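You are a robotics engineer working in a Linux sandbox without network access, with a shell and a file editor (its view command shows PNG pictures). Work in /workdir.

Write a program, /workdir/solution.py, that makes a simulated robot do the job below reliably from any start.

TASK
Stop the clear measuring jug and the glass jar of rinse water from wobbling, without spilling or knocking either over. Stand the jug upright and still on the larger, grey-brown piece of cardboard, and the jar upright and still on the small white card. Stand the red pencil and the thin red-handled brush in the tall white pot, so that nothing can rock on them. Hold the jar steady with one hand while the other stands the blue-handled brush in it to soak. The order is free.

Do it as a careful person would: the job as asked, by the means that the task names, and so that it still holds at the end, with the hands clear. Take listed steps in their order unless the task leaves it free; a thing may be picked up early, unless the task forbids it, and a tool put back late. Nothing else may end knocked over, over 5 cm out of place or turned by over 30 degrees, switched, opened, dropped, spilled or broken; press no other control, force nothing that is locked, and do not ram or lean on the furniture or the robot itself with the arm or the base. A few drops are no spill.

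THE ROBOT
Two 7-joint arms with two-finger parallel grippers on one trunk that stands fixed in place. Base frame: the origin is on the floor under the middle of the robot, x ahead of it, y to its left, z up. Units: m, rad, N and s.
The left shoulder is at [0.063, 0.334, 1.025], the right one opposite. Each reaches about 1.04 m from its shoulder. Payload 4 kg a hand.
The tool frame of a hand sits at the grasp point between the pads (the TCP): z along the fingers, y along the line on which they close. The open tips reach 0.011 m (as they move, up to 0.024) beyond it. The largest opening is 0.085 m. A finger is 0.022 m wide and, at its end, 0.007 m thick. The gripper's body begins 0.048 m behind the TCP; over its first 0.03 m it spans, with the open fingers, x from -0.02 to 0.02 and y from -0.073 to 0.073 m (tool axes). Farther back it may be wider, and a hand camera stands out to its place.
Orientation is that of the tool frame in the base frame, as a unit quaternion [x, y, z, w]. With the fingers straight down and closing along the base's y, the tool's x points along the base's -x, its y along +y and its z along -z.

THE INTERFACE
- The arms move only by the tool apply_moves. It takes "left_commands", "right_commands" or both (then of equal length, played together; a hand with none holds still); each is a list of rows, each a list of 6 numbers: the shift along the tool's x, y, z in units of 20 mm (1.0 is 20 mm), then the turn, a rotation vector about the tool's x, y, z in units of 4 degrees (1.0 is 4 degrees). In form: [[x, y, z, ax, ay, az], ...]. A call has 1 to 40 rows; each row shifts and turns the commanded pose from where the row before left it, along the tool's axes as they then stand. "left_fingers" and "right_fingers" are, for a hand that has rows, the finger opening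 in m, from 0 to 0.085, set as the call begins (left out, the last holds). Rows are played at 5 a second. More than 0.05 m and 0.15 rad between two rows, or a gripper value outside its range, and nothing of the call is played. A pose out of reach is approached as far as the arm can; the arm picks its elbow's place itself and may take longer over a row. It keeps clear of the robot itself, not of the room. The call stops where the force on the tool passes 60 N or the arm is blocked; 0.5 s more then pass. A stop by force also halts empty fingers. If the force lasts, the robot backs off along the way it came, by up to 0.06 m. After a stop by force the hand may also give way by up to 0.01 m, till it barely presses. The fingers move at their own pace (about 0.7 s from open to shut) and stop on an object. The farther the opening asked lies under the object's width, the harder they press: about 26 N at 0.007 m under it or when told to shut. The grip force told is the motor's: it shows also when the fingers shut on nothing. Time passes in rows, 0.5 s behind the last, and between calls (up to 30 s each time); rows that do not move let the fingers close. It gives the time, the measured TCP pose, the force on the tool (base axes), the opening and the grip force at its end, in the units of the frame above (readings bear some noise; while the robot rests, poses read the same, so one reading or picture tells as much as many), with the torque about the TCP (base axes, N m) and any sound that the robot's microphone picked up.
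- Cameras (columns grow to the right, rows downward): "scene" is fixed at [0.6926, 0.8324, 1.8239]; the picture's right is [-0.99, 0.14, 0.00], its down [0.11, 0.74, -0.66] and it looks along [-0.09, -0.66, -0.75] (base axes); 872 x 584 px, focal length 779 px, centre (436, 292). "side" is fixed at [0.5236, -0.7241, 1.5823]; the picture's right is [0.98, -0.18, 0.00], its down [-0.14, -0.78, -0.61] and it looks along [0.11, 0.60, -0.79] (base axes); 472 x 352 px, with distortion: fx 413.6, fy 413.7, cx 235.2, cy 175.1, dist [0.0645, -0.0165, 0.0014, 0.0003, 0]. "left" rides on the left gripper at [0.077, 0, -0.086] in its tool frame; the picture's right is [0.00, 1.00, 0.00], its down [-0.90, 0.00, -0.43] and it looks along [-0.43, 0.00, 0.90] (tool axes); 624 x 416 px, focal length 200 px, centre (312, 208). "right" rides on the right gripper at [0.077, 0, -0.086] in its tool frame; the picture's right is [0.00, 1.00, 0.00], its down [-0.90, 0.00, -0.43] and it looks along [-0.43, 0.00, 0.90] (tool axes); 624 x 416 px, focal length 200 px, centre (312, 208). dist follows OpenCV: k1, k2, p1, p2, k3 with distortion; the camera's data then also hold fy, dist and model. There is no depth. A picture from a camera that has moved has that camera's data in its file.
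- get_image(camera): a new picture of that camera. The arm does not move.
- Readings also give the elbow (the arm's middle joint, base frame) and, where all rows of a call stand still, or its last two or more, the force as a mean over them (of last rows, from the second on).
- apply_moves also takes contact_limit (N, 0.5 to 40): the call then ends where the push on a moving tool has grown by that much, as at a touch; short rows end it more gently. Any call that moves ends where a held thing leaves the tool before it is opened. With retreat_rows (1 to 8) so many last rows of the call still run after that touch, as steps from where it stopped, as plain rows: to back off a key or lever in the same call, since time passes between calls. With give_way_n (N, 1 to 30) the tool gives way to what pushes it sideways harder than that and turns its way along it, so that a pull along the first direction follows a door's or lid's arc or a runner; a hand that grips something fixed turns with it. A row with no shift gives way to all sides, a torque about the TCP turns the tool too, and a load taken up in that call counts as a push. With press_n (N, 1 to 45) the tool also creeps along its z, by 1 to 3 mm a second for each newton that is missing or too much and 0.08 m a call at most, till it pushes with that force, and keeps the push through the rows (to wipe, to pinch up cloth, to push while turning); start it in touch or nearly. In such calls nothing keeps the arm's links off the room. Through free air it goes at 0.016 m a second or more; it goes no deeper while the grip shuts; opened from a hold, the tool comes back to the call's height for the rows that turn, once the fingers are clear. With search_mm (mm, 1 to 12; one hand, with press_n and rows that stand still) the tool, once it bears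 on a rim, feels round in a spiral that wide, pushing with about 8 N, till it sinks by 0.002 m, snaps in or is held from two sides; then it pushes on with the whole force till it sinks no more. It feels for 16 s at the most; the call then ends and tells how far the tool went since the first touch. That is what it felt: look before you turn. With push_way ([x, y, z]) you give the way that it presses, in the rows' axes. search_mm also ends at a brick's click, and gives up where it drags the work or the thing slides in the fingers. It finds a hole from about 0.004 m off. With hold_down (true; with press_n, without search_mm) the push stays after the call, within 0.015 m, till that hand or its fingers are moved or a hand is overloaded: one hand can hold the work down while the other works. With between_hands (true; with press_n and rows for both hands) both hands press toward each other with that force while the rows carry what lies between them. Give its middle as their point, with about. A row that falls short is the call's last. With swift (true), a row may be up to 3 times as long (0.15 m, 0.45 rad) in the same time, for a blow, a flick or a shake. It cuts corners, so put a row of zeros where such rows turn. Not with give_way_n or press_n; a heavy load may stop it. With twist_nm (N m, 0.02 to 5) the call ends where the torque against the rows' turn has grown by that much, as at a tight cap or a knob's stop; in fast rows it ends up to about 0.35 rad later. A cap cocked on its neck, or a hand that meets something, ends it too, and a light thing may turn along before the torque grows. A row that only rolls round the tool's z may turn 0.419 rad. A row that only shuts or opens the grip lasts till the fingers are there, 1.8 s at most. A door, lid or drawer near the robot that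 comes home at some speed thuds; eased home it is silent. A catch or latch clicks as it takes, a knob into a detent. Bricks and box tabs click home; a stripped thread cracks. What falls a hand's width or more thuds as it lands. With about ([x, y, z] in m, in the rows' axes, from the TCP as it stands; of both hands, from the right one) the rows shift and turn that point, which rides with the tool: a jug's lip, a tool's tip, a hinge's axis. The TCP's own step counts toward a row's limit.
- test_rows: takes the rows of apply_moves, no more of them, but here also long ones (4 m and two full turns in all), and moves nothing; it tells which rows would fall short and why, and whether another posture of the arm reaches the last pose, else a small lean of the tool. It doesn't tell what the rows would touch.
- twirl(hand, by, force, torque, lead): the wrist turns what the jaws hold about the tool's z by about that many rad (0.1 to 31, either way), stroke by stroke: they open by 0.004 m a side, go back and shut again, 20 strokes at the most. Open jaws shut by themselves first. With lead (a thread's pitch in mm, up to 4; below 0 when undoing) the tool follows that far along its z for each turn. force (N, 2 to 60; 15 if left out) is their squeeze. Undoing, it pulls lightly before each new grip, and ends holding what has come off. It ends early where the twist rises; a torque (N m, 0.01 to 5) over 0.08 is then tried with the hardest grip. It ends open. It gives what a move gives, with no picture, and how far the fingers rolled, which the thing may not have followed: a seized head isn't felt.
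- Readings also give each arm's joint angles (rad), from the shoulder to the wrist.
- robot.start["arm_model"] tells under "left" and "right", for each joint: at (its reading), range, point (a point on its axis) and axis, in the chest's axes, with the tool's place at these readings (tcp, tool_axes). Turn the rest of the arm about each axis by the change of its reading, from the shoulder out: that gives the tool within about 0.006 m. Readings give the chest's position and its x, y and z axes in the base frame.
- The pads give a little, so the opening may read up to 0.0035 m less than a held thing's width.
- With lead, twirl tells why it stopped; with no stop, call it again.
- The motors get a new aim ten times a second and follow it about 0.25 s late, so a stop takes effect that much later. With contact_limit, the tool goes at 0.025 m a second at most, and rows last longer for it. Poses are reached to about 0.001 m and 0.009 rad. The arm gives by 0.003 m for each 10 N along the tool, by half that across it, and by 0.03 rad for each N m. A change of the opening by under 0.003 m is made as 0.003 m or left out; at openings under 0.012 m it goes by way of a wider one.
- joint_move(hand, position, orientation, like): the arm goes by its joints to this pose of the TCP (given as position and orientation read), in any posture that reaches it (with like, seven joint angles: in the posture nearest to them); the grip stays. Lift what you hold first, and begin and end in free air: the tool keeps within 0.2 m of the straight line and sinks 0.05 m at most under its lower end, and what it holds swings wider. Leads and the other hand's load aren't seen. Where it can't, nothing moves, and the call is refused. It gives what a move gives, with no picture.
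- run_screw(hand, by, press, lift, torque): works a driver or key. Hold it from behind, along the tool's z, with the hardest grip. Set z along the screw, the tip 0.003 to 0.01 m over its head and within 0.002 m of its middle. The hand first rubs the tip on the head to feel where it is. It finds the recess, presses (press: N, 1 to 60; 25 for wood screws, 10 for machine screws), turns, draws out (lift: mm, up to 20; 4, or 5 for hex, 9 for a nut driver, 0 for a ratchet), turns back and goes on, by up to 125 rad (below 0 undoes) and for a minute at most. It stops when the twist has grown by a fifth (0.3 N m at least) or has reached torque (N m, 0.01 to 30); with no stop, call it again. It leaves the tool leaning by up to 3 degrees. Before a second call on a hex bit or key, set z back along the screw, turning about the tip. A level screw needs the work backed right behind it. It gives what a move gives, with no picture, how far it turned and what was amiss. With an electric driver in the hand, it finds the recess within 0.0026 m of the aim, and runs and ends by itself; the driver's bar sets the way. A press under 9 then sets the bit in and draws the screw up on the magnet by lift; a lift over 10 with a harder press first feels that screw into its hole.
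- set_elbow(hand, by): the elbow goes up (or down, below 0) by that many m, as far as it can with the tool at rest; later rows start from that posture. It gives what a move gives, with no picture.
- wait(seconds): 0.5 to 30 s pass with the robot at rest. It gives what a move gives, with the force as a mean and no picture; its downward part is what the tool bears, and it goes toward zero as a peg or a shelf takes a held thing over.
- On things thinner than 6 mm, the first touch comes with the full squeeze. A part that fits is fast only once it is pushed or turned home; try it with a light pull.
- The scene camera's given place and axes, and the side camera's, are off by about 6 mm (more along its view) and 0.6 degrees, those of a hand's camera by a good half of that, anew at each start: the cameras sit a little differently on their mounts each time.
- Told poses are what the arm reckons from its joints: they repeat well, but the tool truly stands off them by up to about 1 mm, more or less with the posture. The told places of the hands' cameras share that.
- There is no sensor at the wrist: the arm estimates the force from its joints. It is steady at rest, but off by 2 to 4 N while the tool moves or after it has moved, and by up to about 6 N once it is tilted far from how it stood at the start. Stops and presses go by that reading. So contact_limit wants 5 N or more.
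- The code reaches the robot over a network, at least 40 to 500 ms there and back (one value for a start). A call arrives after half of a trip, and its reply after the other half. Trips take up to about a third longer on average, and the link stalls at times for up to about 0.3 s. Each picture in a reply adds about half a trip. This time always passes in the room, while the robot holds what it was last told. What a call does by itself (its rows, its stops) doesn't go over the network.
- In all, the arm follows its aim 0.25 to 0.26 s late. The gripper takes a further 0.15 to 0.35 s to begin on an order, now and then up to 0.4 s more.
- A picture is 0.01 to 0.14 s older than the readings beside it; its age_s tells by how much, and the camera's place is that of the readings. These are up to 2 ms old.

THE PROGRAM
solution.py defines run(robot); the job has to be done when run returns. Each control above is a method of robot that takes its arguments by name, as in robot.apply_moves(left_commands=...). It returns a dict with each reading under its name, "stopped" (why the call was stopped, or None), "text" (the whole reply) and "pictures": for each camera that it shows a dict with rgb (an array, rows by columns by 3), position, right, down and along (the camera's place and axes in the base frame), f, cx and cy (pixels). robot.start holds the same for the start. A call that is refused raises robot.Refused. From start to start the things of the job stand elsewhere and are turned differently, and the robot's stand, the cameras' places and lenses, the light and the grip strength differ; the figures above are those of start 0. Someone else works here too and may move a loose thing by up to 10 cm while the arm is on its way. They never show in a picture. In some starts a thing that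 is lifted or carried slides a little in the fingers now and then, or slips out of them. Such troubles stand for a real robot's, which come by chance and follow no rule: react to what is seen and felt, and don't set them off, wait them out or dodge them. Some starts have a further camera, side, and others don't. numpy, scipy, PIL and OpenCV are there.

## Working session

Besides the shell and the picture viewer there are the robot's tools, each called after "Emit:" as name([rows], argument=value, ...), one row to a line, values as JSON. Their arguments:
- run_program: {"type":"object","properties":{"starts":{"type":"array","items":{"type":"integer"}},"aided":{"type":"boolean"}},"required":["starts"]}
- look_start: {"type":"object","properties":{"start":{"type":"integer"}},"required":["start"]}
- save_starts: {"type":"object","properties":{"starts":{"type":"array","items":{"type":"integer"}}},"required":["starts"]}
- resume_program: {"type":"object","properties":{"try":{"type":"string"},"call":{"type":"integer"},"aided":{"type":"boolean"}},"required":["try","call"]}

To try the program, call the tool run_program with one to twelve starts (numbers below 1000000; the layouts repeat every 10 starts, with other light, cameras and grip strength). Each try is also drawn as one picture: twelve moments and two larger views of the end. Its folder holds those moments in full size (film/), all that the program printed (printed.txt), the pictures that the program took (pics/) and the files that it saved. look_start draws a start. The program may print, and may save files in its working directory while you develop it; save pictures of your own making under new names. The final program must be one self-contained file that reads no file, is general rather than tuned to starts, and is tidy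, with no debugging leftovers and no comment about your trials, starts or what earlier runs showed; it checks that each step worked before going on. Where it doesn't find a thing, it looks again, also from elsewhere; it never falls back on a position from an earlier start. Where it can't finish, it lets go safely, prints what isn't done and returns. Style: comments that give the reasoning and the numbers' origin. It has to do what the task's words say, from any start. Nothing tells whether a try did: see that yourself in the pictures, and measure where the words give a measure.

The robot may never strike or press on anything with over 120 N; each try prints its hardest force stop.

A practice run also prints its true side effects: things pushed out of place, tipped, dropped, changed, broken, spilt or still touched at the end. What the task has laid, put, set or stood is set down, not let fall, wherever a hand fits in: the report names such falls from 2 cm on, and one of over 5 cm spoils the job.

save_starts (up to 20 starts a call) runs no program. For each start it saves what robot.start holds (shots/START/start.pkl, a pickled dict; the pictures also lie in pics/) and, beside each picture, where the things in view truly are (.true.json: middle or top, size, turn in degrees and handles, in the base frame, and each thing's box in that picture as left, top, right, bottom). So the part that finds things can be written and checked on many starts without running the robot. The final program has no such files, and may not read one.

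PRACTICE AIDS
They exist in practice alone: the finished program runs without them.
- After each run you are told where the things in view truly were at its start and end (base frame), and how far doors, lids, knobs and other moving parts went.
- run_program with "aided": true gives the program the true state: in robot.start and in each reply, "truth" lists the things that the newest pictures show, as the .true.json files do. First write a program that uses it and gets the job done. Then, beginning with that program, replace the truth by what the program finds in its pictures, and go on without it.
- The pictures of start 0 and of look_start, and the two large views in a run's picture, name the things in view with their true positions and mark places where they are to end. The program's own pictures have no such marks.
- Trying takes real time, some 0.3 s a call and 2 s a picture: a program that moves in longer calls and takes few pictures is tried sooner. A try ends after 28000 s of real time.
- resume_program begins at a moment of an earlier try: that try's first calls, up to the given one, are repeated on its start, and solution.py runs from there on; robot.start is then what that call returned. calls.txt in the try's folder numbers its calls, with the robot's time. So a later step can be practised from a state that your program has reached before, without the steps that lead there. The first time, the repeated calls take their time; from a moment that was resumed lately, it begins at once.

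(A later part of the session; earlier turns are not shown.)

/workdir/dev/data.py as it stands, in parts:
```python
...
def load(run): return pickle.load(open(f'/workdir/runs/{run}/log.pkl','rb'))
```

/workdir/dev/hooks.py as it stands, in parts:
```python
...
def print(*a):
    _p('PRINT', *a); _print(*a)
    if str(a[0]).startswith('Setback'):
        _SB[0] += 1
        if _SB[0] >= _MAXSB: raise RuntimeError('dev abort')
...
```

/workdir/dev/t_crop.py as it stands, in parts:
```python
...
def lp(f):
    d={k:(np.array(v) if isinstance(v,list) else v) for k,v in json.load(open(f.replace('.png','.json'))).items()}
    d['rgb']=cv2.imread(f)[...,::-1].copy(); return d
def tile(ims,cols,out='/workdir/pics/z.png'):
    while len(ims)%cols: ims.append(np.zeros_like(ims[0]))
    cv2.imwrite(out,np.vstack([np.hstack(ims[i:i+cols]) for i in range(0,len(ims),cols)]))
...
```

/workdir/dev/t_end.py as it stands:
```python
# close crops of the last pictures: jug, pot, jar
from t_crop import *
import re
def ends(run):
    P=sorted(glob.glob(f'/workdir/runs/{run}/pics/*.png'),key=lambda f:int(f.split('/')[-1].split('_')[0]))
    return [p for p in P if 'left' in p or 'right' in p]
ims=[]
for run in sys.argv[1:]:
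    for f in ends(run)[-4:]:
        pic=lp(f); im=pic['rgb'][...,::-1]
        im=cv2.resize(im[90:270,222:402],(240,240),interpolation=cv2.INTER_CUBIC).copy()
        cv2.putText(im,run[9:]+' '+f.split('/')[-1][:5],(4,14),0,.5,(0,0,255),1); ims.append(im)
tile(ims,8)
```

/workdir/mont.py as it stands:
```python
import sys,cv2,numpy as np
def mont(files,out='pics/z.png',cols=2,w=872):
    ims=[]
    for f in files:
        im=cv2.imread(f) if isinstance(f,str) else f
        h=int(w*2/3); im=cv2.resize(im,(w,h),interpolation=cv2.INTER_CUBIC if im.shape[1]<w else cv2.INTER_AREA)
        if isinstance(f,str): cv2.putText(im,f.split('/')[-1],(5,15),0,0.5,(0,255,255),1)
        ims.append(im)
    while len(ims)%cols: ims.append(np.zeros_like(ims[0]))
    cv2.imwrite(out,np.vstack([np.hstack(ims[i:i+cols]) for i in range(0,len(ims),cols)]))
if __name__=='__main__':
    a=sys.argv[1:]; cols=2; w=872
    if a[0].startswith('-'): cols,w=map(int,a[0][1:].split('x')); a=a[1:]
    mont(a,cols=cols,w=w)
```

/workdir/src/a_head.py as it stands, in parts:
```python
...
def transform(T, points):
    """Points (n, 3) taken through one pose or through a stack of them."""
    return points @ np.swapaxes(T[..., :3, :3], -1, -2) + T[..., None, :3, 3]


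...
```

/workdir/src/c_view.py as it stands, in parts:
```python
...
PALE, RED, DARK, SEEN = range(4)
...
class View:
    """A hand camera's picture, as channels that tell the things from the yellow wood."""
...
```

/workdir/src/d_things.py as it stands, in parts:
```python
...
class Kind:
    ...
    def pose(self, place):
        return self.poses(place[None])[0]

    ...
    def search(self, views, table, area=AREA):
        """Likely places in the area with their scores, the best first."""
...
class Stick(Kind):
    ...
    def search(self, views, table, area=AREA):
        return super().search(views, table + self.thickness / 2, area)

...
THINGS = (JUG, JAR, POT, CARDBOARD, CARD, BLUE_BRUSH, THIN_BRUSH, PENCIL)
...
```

View /workdir/pics/z.png

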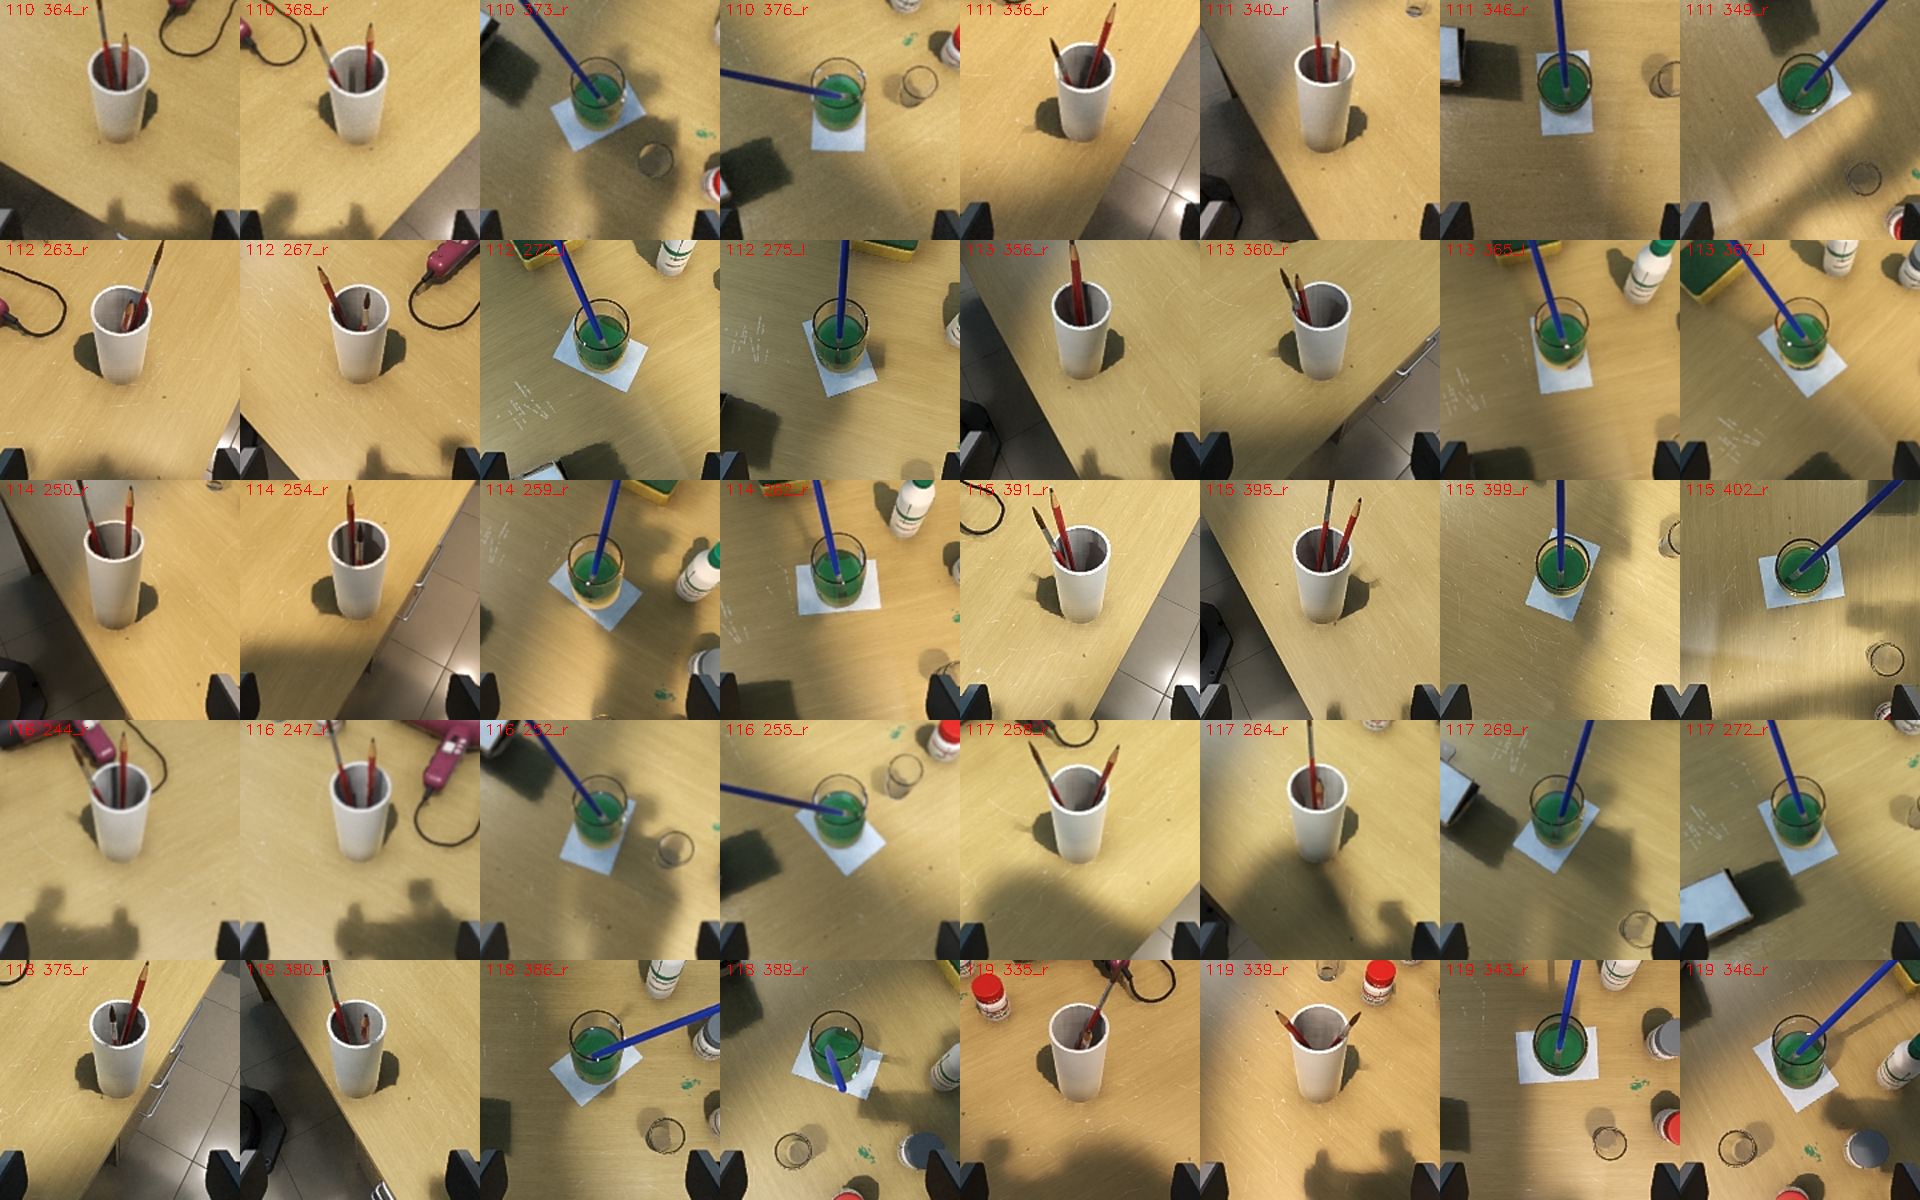

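View /workdir/pics/y.png

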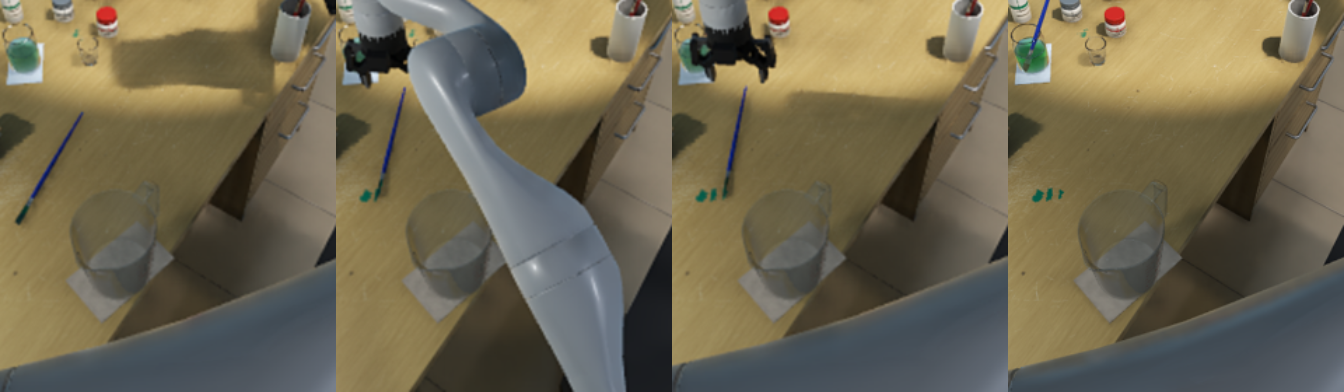

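View /workdir/runs/018_start115/film.png

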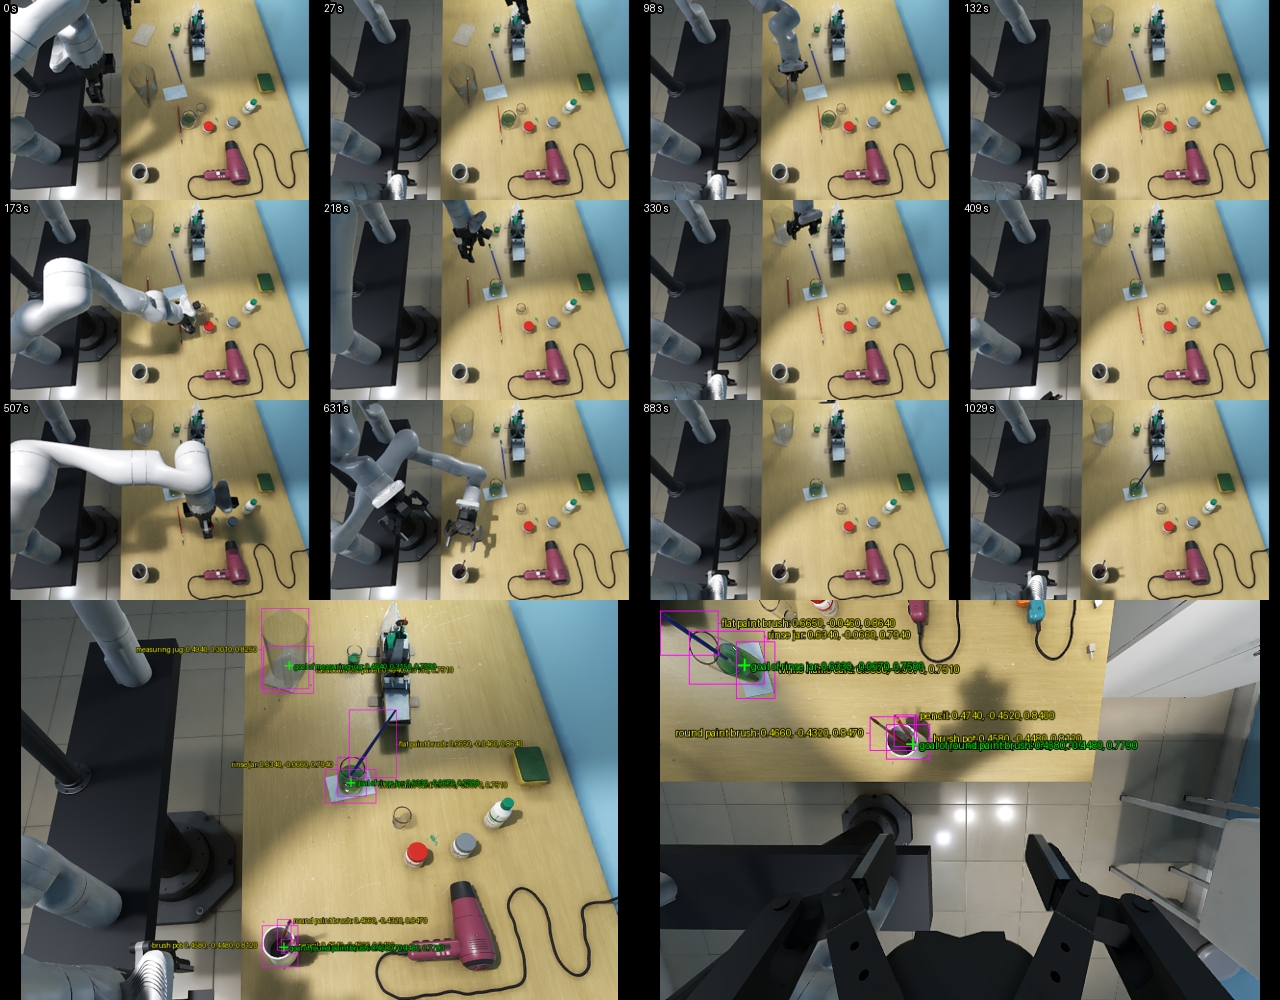

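View /workdir/runs/018_start111/film.png

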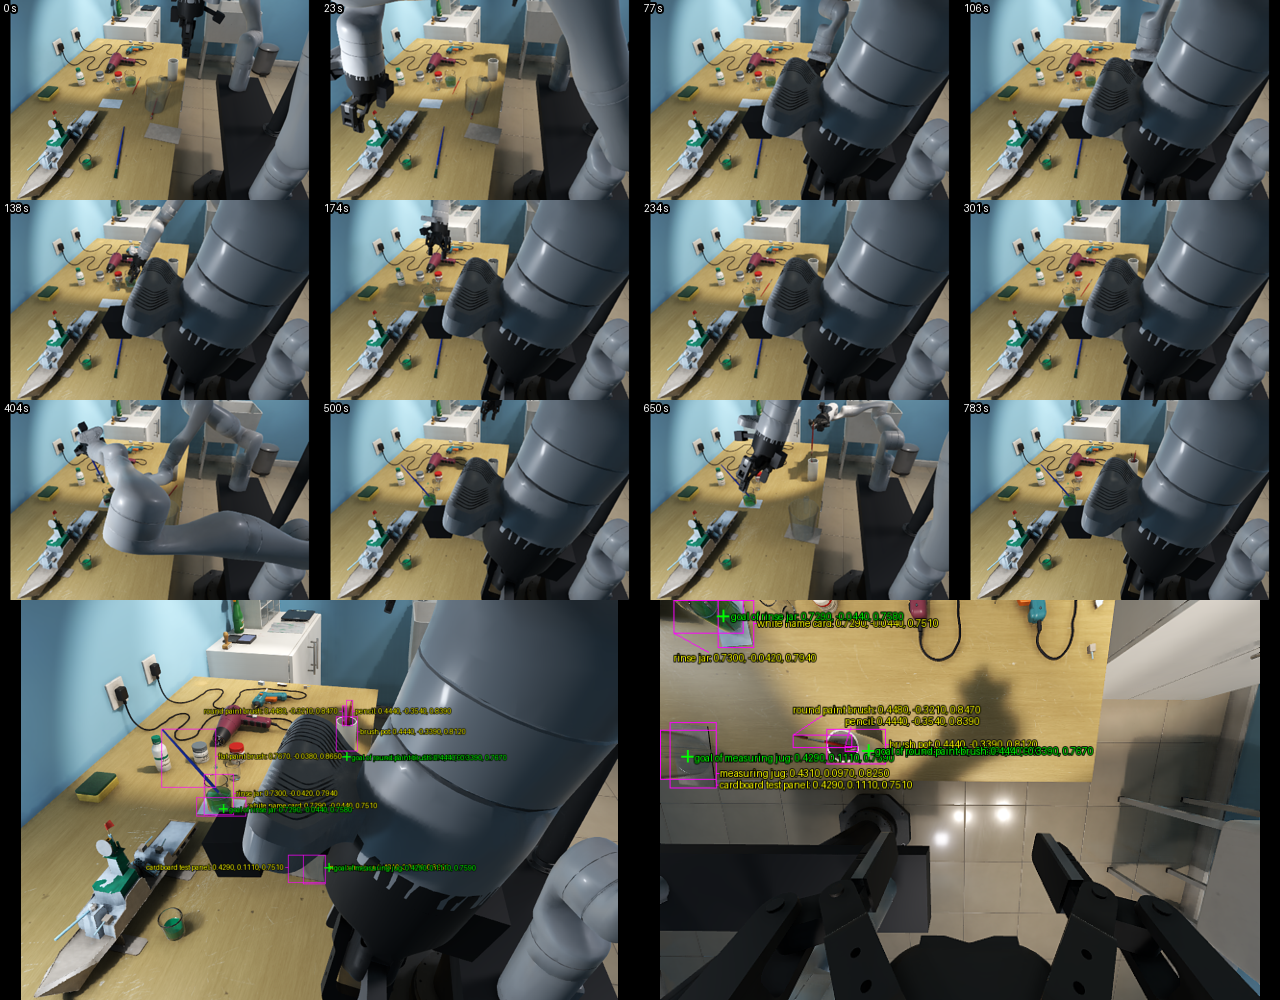

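```bash
cd /workdir; cmp solution.py runs/018_start115/solution.py && cp solution.py dev/final_v2.py && echo same
```

```text
same
```

Emit:
run_program(starts=[120,121,122,123,124,125,126,127,128,129], aided=false)

```text
start 120: the program ran to its end; ended at 864 s after 332 calls; force stops 0; side effects: none; picture: runs/019_start120/film.png
truly, at the start (base frame, m): measuring jug middle [0.539, -0.015, 0.829], turned -90.0 degrees; cardboard test panel middle [0.509, 0.177, 0.751], turned -164.0 degrees; rinse jar middle [0.725, -0.18, 0.792], turned -90.0 degrees; white name card middle [0.822, -0.031, 0.751], turned 148.0 degrees; pencil middle [0.55, 0.0, 0.754], turned -90.0 degrees; brush pot middle [0.546, -0.443, 0.812], turned 65.0 degrees; round paint brush middle [0.69, -0.184, 0.753], turned -90.0 degrees; flat paint brush middle [0.678, 0.214, 0.754], turned -81.0 degrees
truly, at the end (base frame, m): measuring jug middle [0.508, 0.163, 0.825], turned -89.0 degrees; cardboard test panel middle [0.509, 0.177, 0.751], turned -164.0 degrees; rinse jar middle [0.82, -0.029, 0.794], turned -89.0 degrees; white name card middle [0.822, -0.031, 0.751], turned 148.0 degrees; pencil middle [0.546, -0.426, 0.84], turned 78.0 degrees; brush pot middle [0.546, -0.443, 0.812], turned 65.0 degrees; round paint brush middle [0.536, -0.458, 0.847], turned -94.0 degrees; flat paint brush middle [0.826, 0.008, 0.864], turned -103.0 degrees
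truly, parts that move: gun turret turns from 0 (shut) to 70 (open) degrees: -0 at the start, -0 to -0 on the way, -0 at the end; dryer switch slides from 0 (shut) to 22 (open) mm: -0 at the start, -0 to -0 on the way, -0 at the end; glue gun trigger slides from 0 (shut) to 11 (open) mm: -0 at the start, -0 to -0 on the way, -0 at the end; glue gun switch slides from 0 (shut) to 12 (open) mm: 0 at the start, 0 to 0 on the way, 0 at the end; hot glue stick in the gun slides from 0 (shut) to 46 (open) mm: 0 at the start, 0 to 0 on the way, 0 at the end; top desk drawer slides from 0 (shut) to 360 (open) mm: 0 at the start, 0 to 0 on the way, 0 at the end
Setback: the right hand has been stopped (stopped in row 7 (right hand): the held thing left the tool; the commanded pose is now the measured one).
Setback: the left arm has been stopped (stopped (left hand): the held thing left the tool; the commanded pose is now the measured one).
Setback: the right hand has been stopped (stopped in row 9 (right hand): the held thing left the tool; the commanded pose is now the measured one).

start 121: the program ran to its end; ended at 676 s after 270 calls; force stops 0; side effects: none; picture: runs/019_start121/film.png
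truly, at the start (base frame, m): measuring jug middle [0.489, -0.065, 0.829], turned -90.0 degrees; cardboard test panel middle [0.429, 0.111, 0.751], turned 175.0 degrees; rinse jar middle [0.675, -0.23, 0.792], turned -90.0 degrees; white name card middle [0.729, -0.044, 0.751], turned 4.0 degrees; pencil middle [0.5, -0.05, 0.754], turned -90.0 degrees; brush pot middle [0.444, -0.339, 0.812], turned 29.0 degrees; round paint brush middle [0.64, -0.234, 0.753], turned -90.0 degrees; flat paint brush middle [0.586, 0.23, 0.754], turned 101.0 degrees
truly, at the end (base frame, m): measuring jug middle [0.431, 0.097, 0.825], turned -89.0 degrees; cardboard test panel middle [0.429, 0.111, 0.751], turned 175.0 degrees; rinse jar middle [0.73, -0.042, 0.794], turned -89.0 degrees; white name card middle [0.729, -0.044, 0.751], turned 4.0 degrees; pencil middle [0.435, -0.347, 0.839], turned -134.0 degrees; brush pot middle [0.444, -0.339, 0.812], turned 29.0 degrees; round paint brush middle [0.436, -0.355, 0.847], turned -123.0 degrees; flat paint brush middle [0.755, -0.072, 0.865], turned 133.0 degrees
truly, parts that move: gun turret turns from 0 (shut) to 70 (open) degrees: -0 at the start, -0 to -0 on the way, -0 at the end; dryer switch slides from 0 (shut) to 22 (open) mm: -0 at the start, -0 to -0 on the way, -0 at the end; glue gun trigger slides from 0 (shut) to 11 (open) mm: -0 at the start, -0 to -0 on the way, -0 at the end; top desk drawer slides from 0 (shut) to 360 (open) mm: 0 at the start, 0 to 0 on the way, 0 at the end
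Setback: the left hand has missed the blue brush.

start 122: the program ran to its end; ended at 588 s after 236 calls; force stops 0; side effects: none; picture: runs/019_start122/film.png
truly, at the start (base frame, m): measuring jug middle [0.439, -0.015, 0.829], turned -90.0 degrees; cardboard test panel middle [0.433, 0.36, 0.751], turned -112.0 degrees; rinse jar middle [0.625, -0.18, 0.792], turned -90.0 degrees; white name card middle [0.845, 0.018, 0.751], turned -146.0 degrees; pencil middle [0.45, 0.0, 0.754], turned -90.0 degrees; brush pot middle [0.483, -0.443, 0.812], turned 75.0 degrees; round paint brush middle [0.59, -0.184, 0.753], turned -90.0 degrees; flat paint brush middle [0.623, 0.095, 0.754], turned -90.0 degrees; red flag middle [0.734, 0.312, 0.938], turned -96.0 degrees
truly, at the end (base frame, m): measuring jug middle [0.431, 0.346, 0.825], turned -90.0 degrees; cardboard test panel middle [0.433, 0.36, 0.751], turned -112.0 degrees; rinse jar middle [0.846, 0.019, 0.794], turned -90.0 degrees; white name card middle [0.845, 0.018, 0.751], turned -146.0 degrees; pencil middle [0.49, -0.436, 0.841], turned 133.0 degrees; brush pot middle [0.483, -0.443, 0.812], turned 75.0 degrees; round paint brush middle [0.49, -0.46, 0.847], turned -68.0 degrees; flat paint brush middle [0.883, 0.02, 0.863], turned -177.0 degrees
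truly, parts that move: gun turret turns from 0 (shut) to 70 (open) degrees: -0 at the start, -0 to -0 on the way, -0 at the end; dryer switch slides from 0 (shut) to 22 (open) mm: -0 at the start, -0 to -0 on the way, -0 at the end; glue gun trigger slides from 0 (shut) to 11 (open) mm: -0 at the start, -0 to -0 on the way, -0 at the end; glue gun switch slides from 0 (shut) to 12 (open) mm: 0 at the start, 0 to 0 on the way, 0 at the end; hot glue stick in the gun slides from 0 (shut) to 46 (open) mm: 0 at the start, 0 to 0 on the way, 0 at the end

start 123: the program ran to its end; ended at 572 s after 222 calls; force stops 0; side effects: none; picture: runs/019_start123/film.png
truly, at the start (base frame, m): measuring jug middle [0.539, 0.035, 0.829], turned -90.0 degrees; cardboard test panel middle [0.528, 0.265, 0.751], turned 23.0 degrees; rinse jar middle [0.725, -0.13, 0.792], turned -90.0 degrees; white name card middle [0.953, 0.044, 0.751], turned -6.0 degrees; pencil middle [0.55, 0.05, 0.754], turned -90.0 degrees; brush pot middle [0.502, -0.258, 0.812], turned -68.0 degrees; round paint brush middle [0.69, -0.134, 0.753], turned -90.0 degrees; flat paint brush middle [0.71, 0.237, 0.754], turned 83.0 degrees
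truly, at the end (base frame, m): measuring jug middle [0.525, 0.252, 0.825], turned -92.0 degrees; cardboard test panel middle [0.528, 0.265, 0.751], turned 23.0 degrees; rinse jar middle [0.953, 0.046, 0.794], turned -88.0 degrees; white name card middle [0.953, 0.044, 0.751], turned -6.0 degrees; pencil middle [0.489, -0.251, 0.839], turned -180.0 degrees; brush pot middle [0.502, -0.258, 0.812], turned -68.0 degrees; round paint brush middle [0.499, -0.276, 0.847], turned -97.0 degrees; flat paint brush middle [0.989, 0.055, 0.864], turned -163.0 degrees
truly, parts that move: gun turret turns from 0 (shut) to 70 (open) degrees: -0 at the start, -0 to -0 on the way, -0 at the end; dryer switch slides from 0 (shut) to 22 (open) mm: -0 at the start, -0 to -0 on the way, -0 at the end; glue gun trigger slides from 0 (shut) to 11 (open) mm: -0 at the start, -0 to -0 on the way, -0 at the end; glue gun switch slides from 0 (shut) to 12 (open) mm: 0 at the start, 0 to 0 on the way, 0 at the end; top desk drawer slides from 0 (shut) to 360 (open) mm: 0 at the start, 0 to 0 on the way, 0 at the end; hot glue stick in the gun slides from 0 (shut) to 46 (open) mm: 0 at the start, 0 to 0 on the way, 0 at the end

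start 124: the program ran to its end; ended at 663 s after 270 calls; force stops 0; side effects: none; picture: runs/019_start124/film.png
truly, at the start (base frame, m): measuring jug middle [0.489, -0.015, 0.829], turned -90.0 degrees; cardboard test panel middle [0.443, 0.335, 0.751], turned 18.0 degrees; rinse jar middle [0.675, -0.18, 0.792], turned -90.0 degrees; white name card middle [0.895, -0.022, 0.751], turned -100.0 degrees; pencil middle [0.5, 0.0, 0.754], turned -90.0 degrees; brush pot middle [0.424, -0.29, 0.812], turned -86.0 degrees; round paint brush middle [0.64, -0.184, 0.753], turned -90.0 degrees; flat paint brush middle [0.623, 0.379, 0.754], turned 97.0 degrees; red flag middle [0.784, 0.312, 0.938], turned -96.0 degrees
truly, at the end (base frame, m): measuring jug middle [0.444, 0.321, 0.825], turned -90.0 degrees; cardboard test panel middle [0.443, 0.335, 0.751], turned 18.0 degrees; rinse jar middle [0.897, -0.021, 0.794], turned -89.0 degrees; white name card middle [0.895, -0.022, 0.751], turned -99.0 degrees; pencil middle [0.42, -0.303, 0.839], turned -110.0 degrees; brush pot middle [0.424, -0.29, 0.812], turned -86.0 degrees; round paint brush middle [0.411, -0.302, 0.847], turned -126.0 degrees; flat paint brush middle [0.933, -0.019, 0.864], turned -176.0 degrees
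truly, parts that move: gun turret turns from 0 (shut) to 70 (open) degrees: -0 at the start, -0 to -0 on the way, -0 at the end; dryer switch slides from 0 (shut) to 22 (open) mm: -0 at the start, -0 to -0 on the way, -0 at the end; glue gun switch slides from 0 (shut) to 12 (open) mm: 0 at the start, 0 to 0 on the way, 0 at the end; glue gun trigger slides from 0 (shut) to 11 (open) mm: -0 at the start, -0 to -0 on the way, -0 at the end; top desk drawer slides from 0 (shut) to 360 (open) mm: 0 at the start, 0 to 0 on the way, 0 at the end
Setback: the left hand has missed the pencil.

start 125: the program ran to its end; ended at 775 s after 271 calls; force stops 0; side effects: none; picture: runs/019_start125/film.png
truly, at the start (base frame, m): measuring jug middle [0.489, -0.065, 0.829], turned -90.0 degrees; cardboard test panel middle [0.494, 0.315, 0.751], turned 65.0 degrees; rinse jar middle [0.675, -0.23, 0.792], turned -90.0 degrees; white name card middle [0.633, -0.067, 0.751], turned -171.0 degrees; pencil middle [0.5, -0.05, 0.754], turned -90.0 degrees; brush pot middle [0.458, -0.448, 0.812], turned 139.0 degrees; round paint brush middle [0.64, -0.234, 0.753], turned -90.0 degrees; flat paint brush middle [0.65, 0.114, 0.754], turned 100.0 degrees; red flag middle [0.784, 0.262, 0.938], turned -96.0 degrees
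truly, at the end (base frame, m): measuring jug middle [0.493, 0.3, 0.825], turned -92.0 degrees; cardboard test panel middle [0.494, 0.315, 0.751], turned 65.0 degrees; rinse jar middle [0.634, -0.07, 0.794], turned -89.0 degrees; white name card middle [0.633, -0.067, 0.751], turned -171.0 degrees; pencil middle [0.462, -0.46, 0.839], turned -51.0 degrees; brush pot middle [0.458, -0.448, 0.812], turned 139.0 degrees; round paint brush middle [0.476, -0.445, 0.847], turned 5.0 degrees; flat paint brush middle [0.669, -0.079, 0.865], turned 174.0 degrees
truly, parts that move: gun turret turns from 0 (shut) to 70 (open) degrees: -0 at the start, -0 to -0 on the way, -0 at the end; dryer switch slides from 0 (shut) to 22 (open) mm: -0 at the start, -0 to -0 on the way, -0 at the end; glue gun trigger slides from 0 (shut) to 11 (open) mm: -0 at the start, -0 to -0 on the way, -0 at the end
Setback: the right hand has missed the pencil.

start 126: the program ran to its end; ended at 591 s after 211 calls; force stops 0; side effects: none; picture: runs/019_start126/film.png
truly, at the start (base frame, m): measuring jug middle [0.539, -0.015, 0.829], turned -90.0 degrees; cardboard test panel middle [0.501, 0.202, 0.751], turned 167.0 degrees; rinse jar middle [0.725, -0.18, 0.792], turned -90.0 degrees; white name card middle [0.78, -0.026, 0.751], turned -171.0 degrees; pencil middle [0.55, 0.0, 0.754], turned -90.0 degrees; brush pot middle [0.646, -0.369, 0.812], turned -23.0 degrees; round paint brush middle [0.69, -0.184, 0.753], turned -90.0 degrees; flat paint brush middle [0.645, 0.312, 0.754], turned 95.0 degrees
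truly, at the end (base frame, m): measuring jug middle [0.5, 0.188, 0.825], turned -90.0 degrees; cardboard test panel middle [0.501, 0.202, 0.751], turned 167.0 degrees; rinse jar middle [0.779, -0.025, 0.794], turned -90.0 degrees; white name card middle [0.78, -0.026, 0.751], turned -171.0 degrees; pencil middle [0.656, -0.381, 0.84], turned -48.0 degrees; brush pot middle [0.646, -0.369, 0.812], turned -23.0 degrees; round paint brush middle [0.644, -0.389, 0.848], turned -78.0 degrees; flat paint brush middle [0.777, 0.012, 0.864], turned -92.0 degrees
truly, parts that move: gun turret turns from 0 (shut) to 70 (open) degrees: -0 at the start, -0 to -0 on the way, -0 at the end; dryer switch slides from 0 (shut) to 22 (open) mm: -0 at the start, -0 to -0 on the way, -0 at the end; glue gun trigger slides from 0 (shut) to 11 (open) mm: -0 at the start, -0 to -0 on the way, -0 at the end; top desk drawer slides from 0 (shut) to 360 (open) mm: 0 at the start, 0 to 0 on the way, 0 at the end; hot glue stick in the gun slides from 0 (shut) to 46 (open) mm: 0 at the start, 0 to 0 on the way, 0 at the end; glue gun switch slides from 0 (shut) to 12 (open) mm: 0 at the start, 0 to 0 on the way, 0 at the end; lamp arm turns from 0 (shut) to 35 (open) degrees: 0 at the start, 0 to 0 on the way, 0 at the end

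start 127: the program ran to its end; ended at 601 s after 239 calls; force stops 0; side effects: none; picture: runs/019_start127/film.png
truly, at the start (base frame, m): measuring jug middle [0.439, -0.065, 0.829], turned -90.0 degrees; cardboard test panel middle [0.409, 0.115, 0.751], turned -172.0 degrees; rinse jar middle [0.625, -0.23, 0.792], turned -90.0 degrees; white name card middle [0.762, -0.024, 0.751], turned 175.0 degrees; pencil middle [0.45, -0.05, 0.754], turned -90.0 degrees; brush pot middle [0.474, -0.358, 0.812], turned -99.0 degrees; round paint brush middle [0.59, -0.234, 0.753], turned -90.0 degrees; flat paint brush middle [0.547, 0.133, 0.754], turned 106.0 degrees; red paint pot cap middle [0.71, -0.265, 0.798], turned -90.0 degrees; dryer switch middle [0.715, -0.466, 0.8], slid to -0.0 (shut 0.0, open 0.022); red paint pot middle [0.71, -0.265, 0.775], turned -90.0 degrees; empty shot glass middle [0.69, -0.175, 0.775], turned -90.0 degrees
truly, at the end (base frame, m): measuring jug middle [0.408, 0.1, 0.825], turned -92.0 degrees; cardboard test panel middle [0.409, 0.115, 0.751], turned -172.0 degrees; rinse jar middle [0.764, -0.028, 0.794], turned -92.0 degrees; white name card middle [0.762, -0.024, 0.751], turned 175.0 degrees; pencil middle [0.461, -0.365, 0.839], turned 177.0 degrees; brush pot middle [0.474, -0.358, 0.812], turned -99.0 degrees; round paint brush middle [0.477, -0.34, 0.848], turned 78.0 degrees; flat paint brush middle [0.801, -0.023, 0.864], turned -169.0 degrees
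truly, parts that move: dryer switch slides from 0 (shut) to 22 (open) mm: -0 at the start, -0 to -0 on the way, -0 at the end; gun turret turns from 0 (shut) to 70 (open) degrees: -0 at the start, -0 to -0 on the way, -0 at the end; lamp arm turns from 0 (shut) to 35 (open) degrees: 0 at the start, 0 to 0 on the way, 0 at the end; glue gun trigger slides from 0 (shut) to 11 (open) mm: -0 at the start, -0 to -0 on the way, -0 at the end; glue gun switch slides from 0 (shut) to 12 (open) mm: 0 at the start, 0 to 0 on the way, 0 at the end; hot glue stick in the gun slides from 0 (shut) to 46 (open) mm: 0 at the start, 0 to 0 on the way, 0 at the end

start 128: the program ran to its end; ended at 651 s after 236 calls; force stops 0; side effects: none; picture: runs/019_start128/film.png
truly, at the start (base frame, m): measuring jug middle [0.489, -0.015, 0.829], turned -90.0 degrees; cardboard test panel middle [0.419, 0.207, 0.751], turned 76.0 degrees; rinse jar middle [0.675, -0.18, 0.792], turned -90.0 degrees; white name card middle [0.845, -0.044, 0.751], turned 129.0 degrees; pencil middle [0.5, 0.0, 0.754], turned -90.0 degrees; brush pot middle [0.41, -0.37, 0.812], turned 34.0 degrees; round paint brush middle [0.64, -0.184, 0.753], turned -90.0 degrees; flat paint brush middle [0.636, 0.117, 0.754], turned 103.0 degrees
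truly, at the end (base frame, m): measuring jug middle [0.42, 0.193, 0.825], turned -91.0 degrees; cardboard test panel middle [0.419, 0.207, 0.751], turned 76.0 degrees; rinse jar middle [0.845, -0.044, 0.794], turned -90.0 degrees; white name card middle [0.845, -0.044, 0.751], turned 129.0 degrees; pencil middle [0.421, -0.373, 0.841], turned -64.0 degrees; brush pot middle [0.41, -0.37, 0.812], turned 34.0 degrees; round paint brush middle [0.413, -0.352, 0.848], turned 74.0 degrees; flat paint brush middle [0.881, -0.055, 0.863], turned 163.0 degrees
truly, parts that move: gun turret turns from 0 (shut) to 70 (open) degrees: -0 at the start, -0 to -0 on the way, -0 at the end; dryer switch slides from 0 (shut) to 22 (open) mm: -0 at the start, -0 to -0 on the way, -0 at the end; glue gun switch slides from 0 (shut) to 12 (open) mm: 0 at the start, 0 to 0 on the way, 0 at the end; glue gun trigger slides from 0 (shut) to 11 (open) mm: -0 at the start, -0 to -0 on the way, -0 at the end; hot glue stick in the gun slides from 0 (shut) to 46 (open) mm: 0 at the start, 0 to 0 on the way, 0 at the end; top desk drawer slides from 0 (shut) to 360 (open) mm: 0 at the start, 0 to 0 on the way, 0 at the end

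start 129: the program ran to its end; ended at 636 s after 245 calls; force stops 0; side effects: none; picture: runs/019_start129/film.png
truly, at the start (base frame, m): measuring jug middle [0.439, -0.015, 0.829], turned -90.0 degrees; cardboard test panel middle [0.4, 0.25, 0.751], turned 98.0 degrees; rinse jar middle [0.625, -0.18, 0.792], turned -90.0 degrees; white name card middle [0.804, -0.058, 0.751], turned -86.0 degrees; pencil middle [0.45, 0.0, 0.754], turned -90.0 degrees; brush pot middle [0.532, -0.265, 0.812], turned -99.0 degrees; round paint brush middle [0.59, -0.184, 0.753], turned -90.0 degrees; flat paint brush middle [0.626, 0.033, 0.754], turned 16.0 degrees
truly, at the end (base frame, m): measuring jug middle [0.401, 0.238, 0.825], turned -93.0 degrees; cardboard test panel middle [0.4, 0.25, 0.751], turned 98.0 degrees; rinse jar middle [0.806, -0.058, 0.794], turned -44.0 degrees; white name card middle [0.804, -0.058, 0.751], turned -86.0 degrees; pencil middle [0.539, -0.281, 0.84], turned -103.0 degrees; brush pot middle [0.532, -0.265, 0.812], turned -99.0 degrees; round paint brush middle [0.521, -0.25, 0.848], turned 127.0 degrees; flat paint brush middle [0.786, -0.089, 0.864], turned 67.0 degrees
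truly, parts that move: dryer switch slides from 0 (shut) to 22 (open) mm: -0 at the start, -0 to -0 on the way, -0 at the end; gun turret turns from 0 (shut) to 70 (open) degrees: -0 at the start, -0 to -0 on the way, -0 at the end; glue gun trigger slides from 0 (shut) to 11 (open) mm: -0 at the start, -0 to -0 on the way, -0 at the end; glue gun switch slides from 0 (shut) to 12 (open) mm: 0 at the start, 0 to 0 on the way, 0 at the end
```

```bash
cd /workdir/dev; python3 t_end.py 019_start12{0,1,2,3,4,5,6,7,8,9}; python3 - <<'EOF'
import cv2
im=cv2.imread('/workdir/pics/z.png'); cv2.imwrite('/workdir/pics/z.png',cv2.resize(im,None,fx=.7,fy=.7,interpolation=cv2.INTER_AREA))
EOF
cat > t_miss.py <<'EOF'
from t_crop import *
import re
KN={k.name:k for k in THINGS}
def V(f):
    p=lp(f); v=View(p,'x',None,None); v.camera=p; v.position=p['position']
    v.image[int(p['cy']+.35*p['f']):,:,SEEN]=0
    return v
for d in sorted(glob.glob('/workdir/runs/01[89]_*')):
    names=re.findall(r'missed the (.*)\.',open(d+'/printed.txt').read())
    P=[p for p in sorted(glob.glob(d+'/pics/*.png'),key=lambda f:int(f.split('/')[-1].split('_')[0])) if 'left' in p or 'right' in p]
    for n in names:
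        k=KN[n]; last=None; out=[]
        for f in P:
            try:
                v=V(f); pl,sc=k.search([v],.75)[0]
            except Exception as e: continue
            c=transform(k.pose(pl),k.body).mean(0)
            if sc>.72 and (last is None or np.linalg.norm(c-last)>.02): last=c; out.append(f"{f.split('/')[-1][:3]}:({c[0]:.2f},{c[1]:.2f})")
        print(d[-3:],n,*out,flush=True)
EOF
timeout 550 python3 t_miss.py; ls /workdir/runs/019_start124/pics | wc -l
```

```text
110 blue brush 008:(0.68,0.21) 236:(0.72,0.15)
111 thin brush 011:(0.64,-0.24) 122:(0.69,-0.20) 243:(0.60,-0.13)
113 pencil 011:(0.69,-0.11) 027:(0.56,0.04) 032:(0.64,-0.63) 046:(0.56,-0.03) 049:(0.56,0.05) 110:(0.69,-0.11) 136:(0.55,0.04) 138:(0.69,-0.12) 141:(0.55,0.04) 148:(0.70,-0.12) 151:(0.56,0.04) 169:(0.51,-0.03) 176:(0.69,-0.12) 179:(0.51,-0.03) 184:(0.70,-0.12) 204:(0.51,-0.03) 208:(0.69,-0.12) 213:(0.51,-0.03) 218:(0.70,-0.12) 243:(0.50,-0.03)
115 blue brush 010:(0.65,0.11) 050:(0.63,-0.05) 052:(0.62,0.05) 061:(0.65,0.11) 204:(0.70,0.12)
119 blue brush 008:(0.63,0.03) 202:(0.55,0.08)
121 blue brush 008:(0.59,0.22) 200:(0.56,0.13)
124 pencil 008:(0.64,-0.16) 043:(0.51,-0.00) 066:(0.64,-0.16) 107:(0.50,0.01) 112:(0.64,-0.16) 155:(0.51,-0.00) 169:(0.46,-0.05)
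125 pencil 011:(0.64,-0.22) 060:(0.50,-0.06) 069:(0.64,-0.21) 097:(0.50,-0.05) 169:(0.46,-0.15) 179:(0.46,-0.13) 213:(0.97,0.54) 240:(0.45,-0.13) 285:(0.52,-0.56)
138
```

View /workdir/pics/z.png

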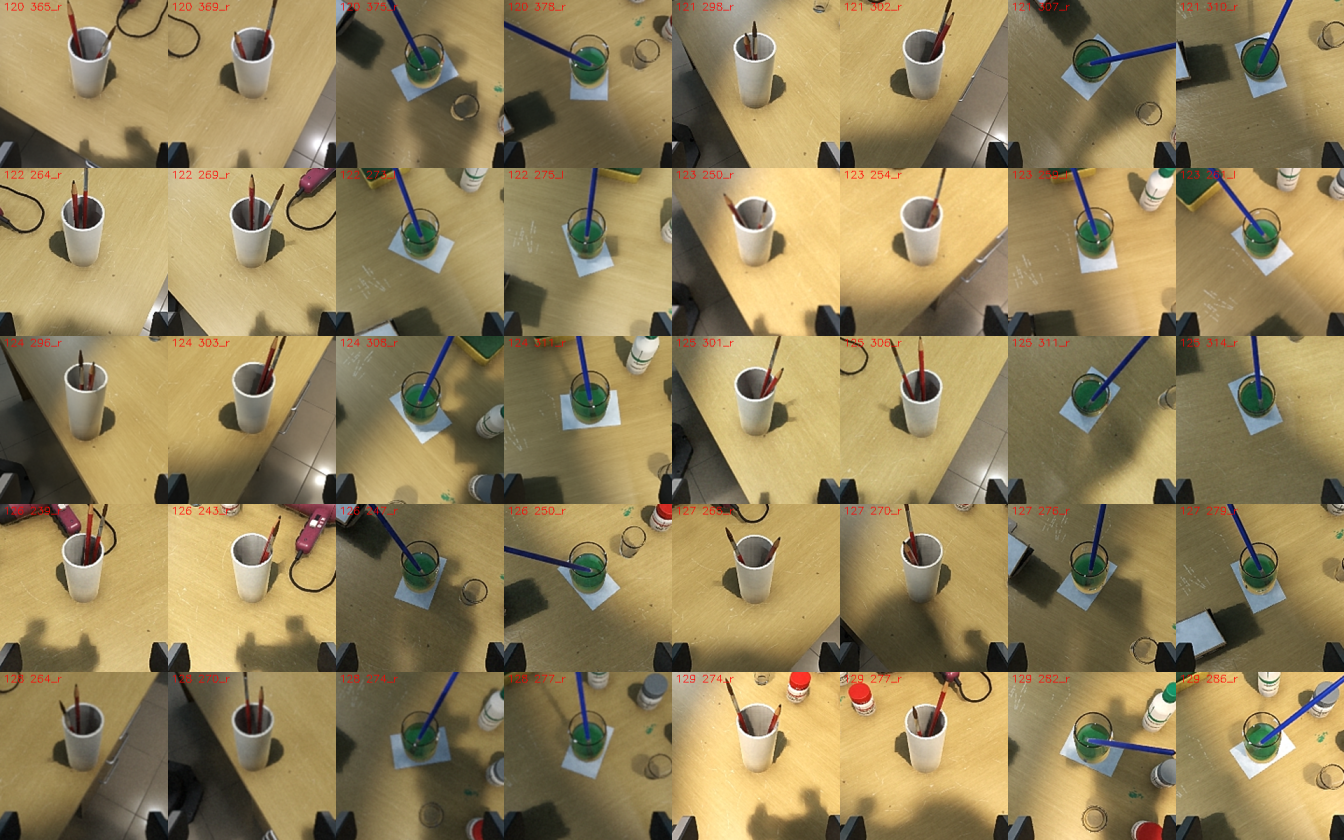

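```bash
cd /workdir/dev; cat > t_hold.py <<'EOF'
from t_crop import *
card={0:(.822,-.031),1:(.729,-.044),2:(.845,.018),3:(.953,.044),4:(.895,-.022),5:(.633,-.067),6:(.78,-.026),7:(.762,-.024),8:(.845,-.044),9:(.804,-.058)}
ims=[]
for d in sorted(glob.glob('/workdir/runs/01[89]_*')):
    c=np.r_[card[int(d[-1])],.8]
    P=[p for p in sorted(glob.glob(d+'/pics/*.png'),key=lambda f:int(f.split('/')[-1].split('_')[0])) if 'left' in p or 'right' in p]
    J=[json.load(open(p.replace('.png','.json'))) for p in P]
    near=[i for i,j in enumerate(J) if np.linalg.norm(np.array(j['position'])-c)<.2]
    i=near[-1]
    nxt=[round(float(np.linalg.norm(np.array(j['position'])-c)),2) for j in J[i:i+3]]
    print(d[-3:],P[i].split('/')[-1],nxt,end=' | ')
    im=cv2.resize(cv2.imread(P[i])[:,104:520],(230,230),interpolation=cv2.INTER_AREA); cv2.putText(im,d[-3:],(4,14),0,.5,(0,0,255),1); ims.append(im)
tile(ims,5)
EOF
python3 t_hold.py; cd ..; grep -c "left the tool" runs/01[89]_*/printed.txt | grep -v ":0" | sed 's/.*start//; s/.printed.txt//' | tr '\n' ' '; echo; cat runs/01[89]_*/printed.txt | sed 's/(stopped.*left the tool.*/SLIP/; s/left\|right//; s/missed the.*/missed/; s/hand has been\|arm has been//' | sort | uniq -c
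```

```text
110 327_right.png [0.18, 0.33, 0.33] | 111 224_right.png [0.17, 0.28, 0.59] | 112 226_right.png [0.17, 0.32, 0.32] | 113 323_right.png [0.17, 0.32, 0.33] | 114 215_right.png [0.17, 0.33, 0.32] | 115 357_right.png [0.18, 0.33, 0.33] | 116 209_right.png [0.17, 0.33, 0.33] | 117 220_right.png [0.17, 0.33, 0.33] | 118 339_left.png [0.18, 0.33, 0.33] | 119 302_right.png [0.17, 0.33, 0.33] | 120 203_right.png [0.18, 0.33, 0.33] | 121 260_left.png [0.17, 0.33, 0.33] | 122 228_right.png [0.17, 0.32, 0.32] | 123 216_right.png [0.17, 0.33, 0.33] | 124 218_right.png [0.17, 0.33, 0.33] | 125 219_right.png [0.18, 0.33, 0.33] | 126 205_right.png [0.18, 0.33, 0.33] | 127 229_right.png [0.17, 0.33, 0.33] | 128 228_right.png [0.18, 0.33, 0.33] | 129 236_left.png [0.17, 0.33, 0.32] | 110:1 111:1 113:2 115:2 118:2 119:1 120:3 
     12 Setback: the   stopped SLIP
      8 Setback: the  hand has missed
      1 Setback: the jar slides through the fingers.
```

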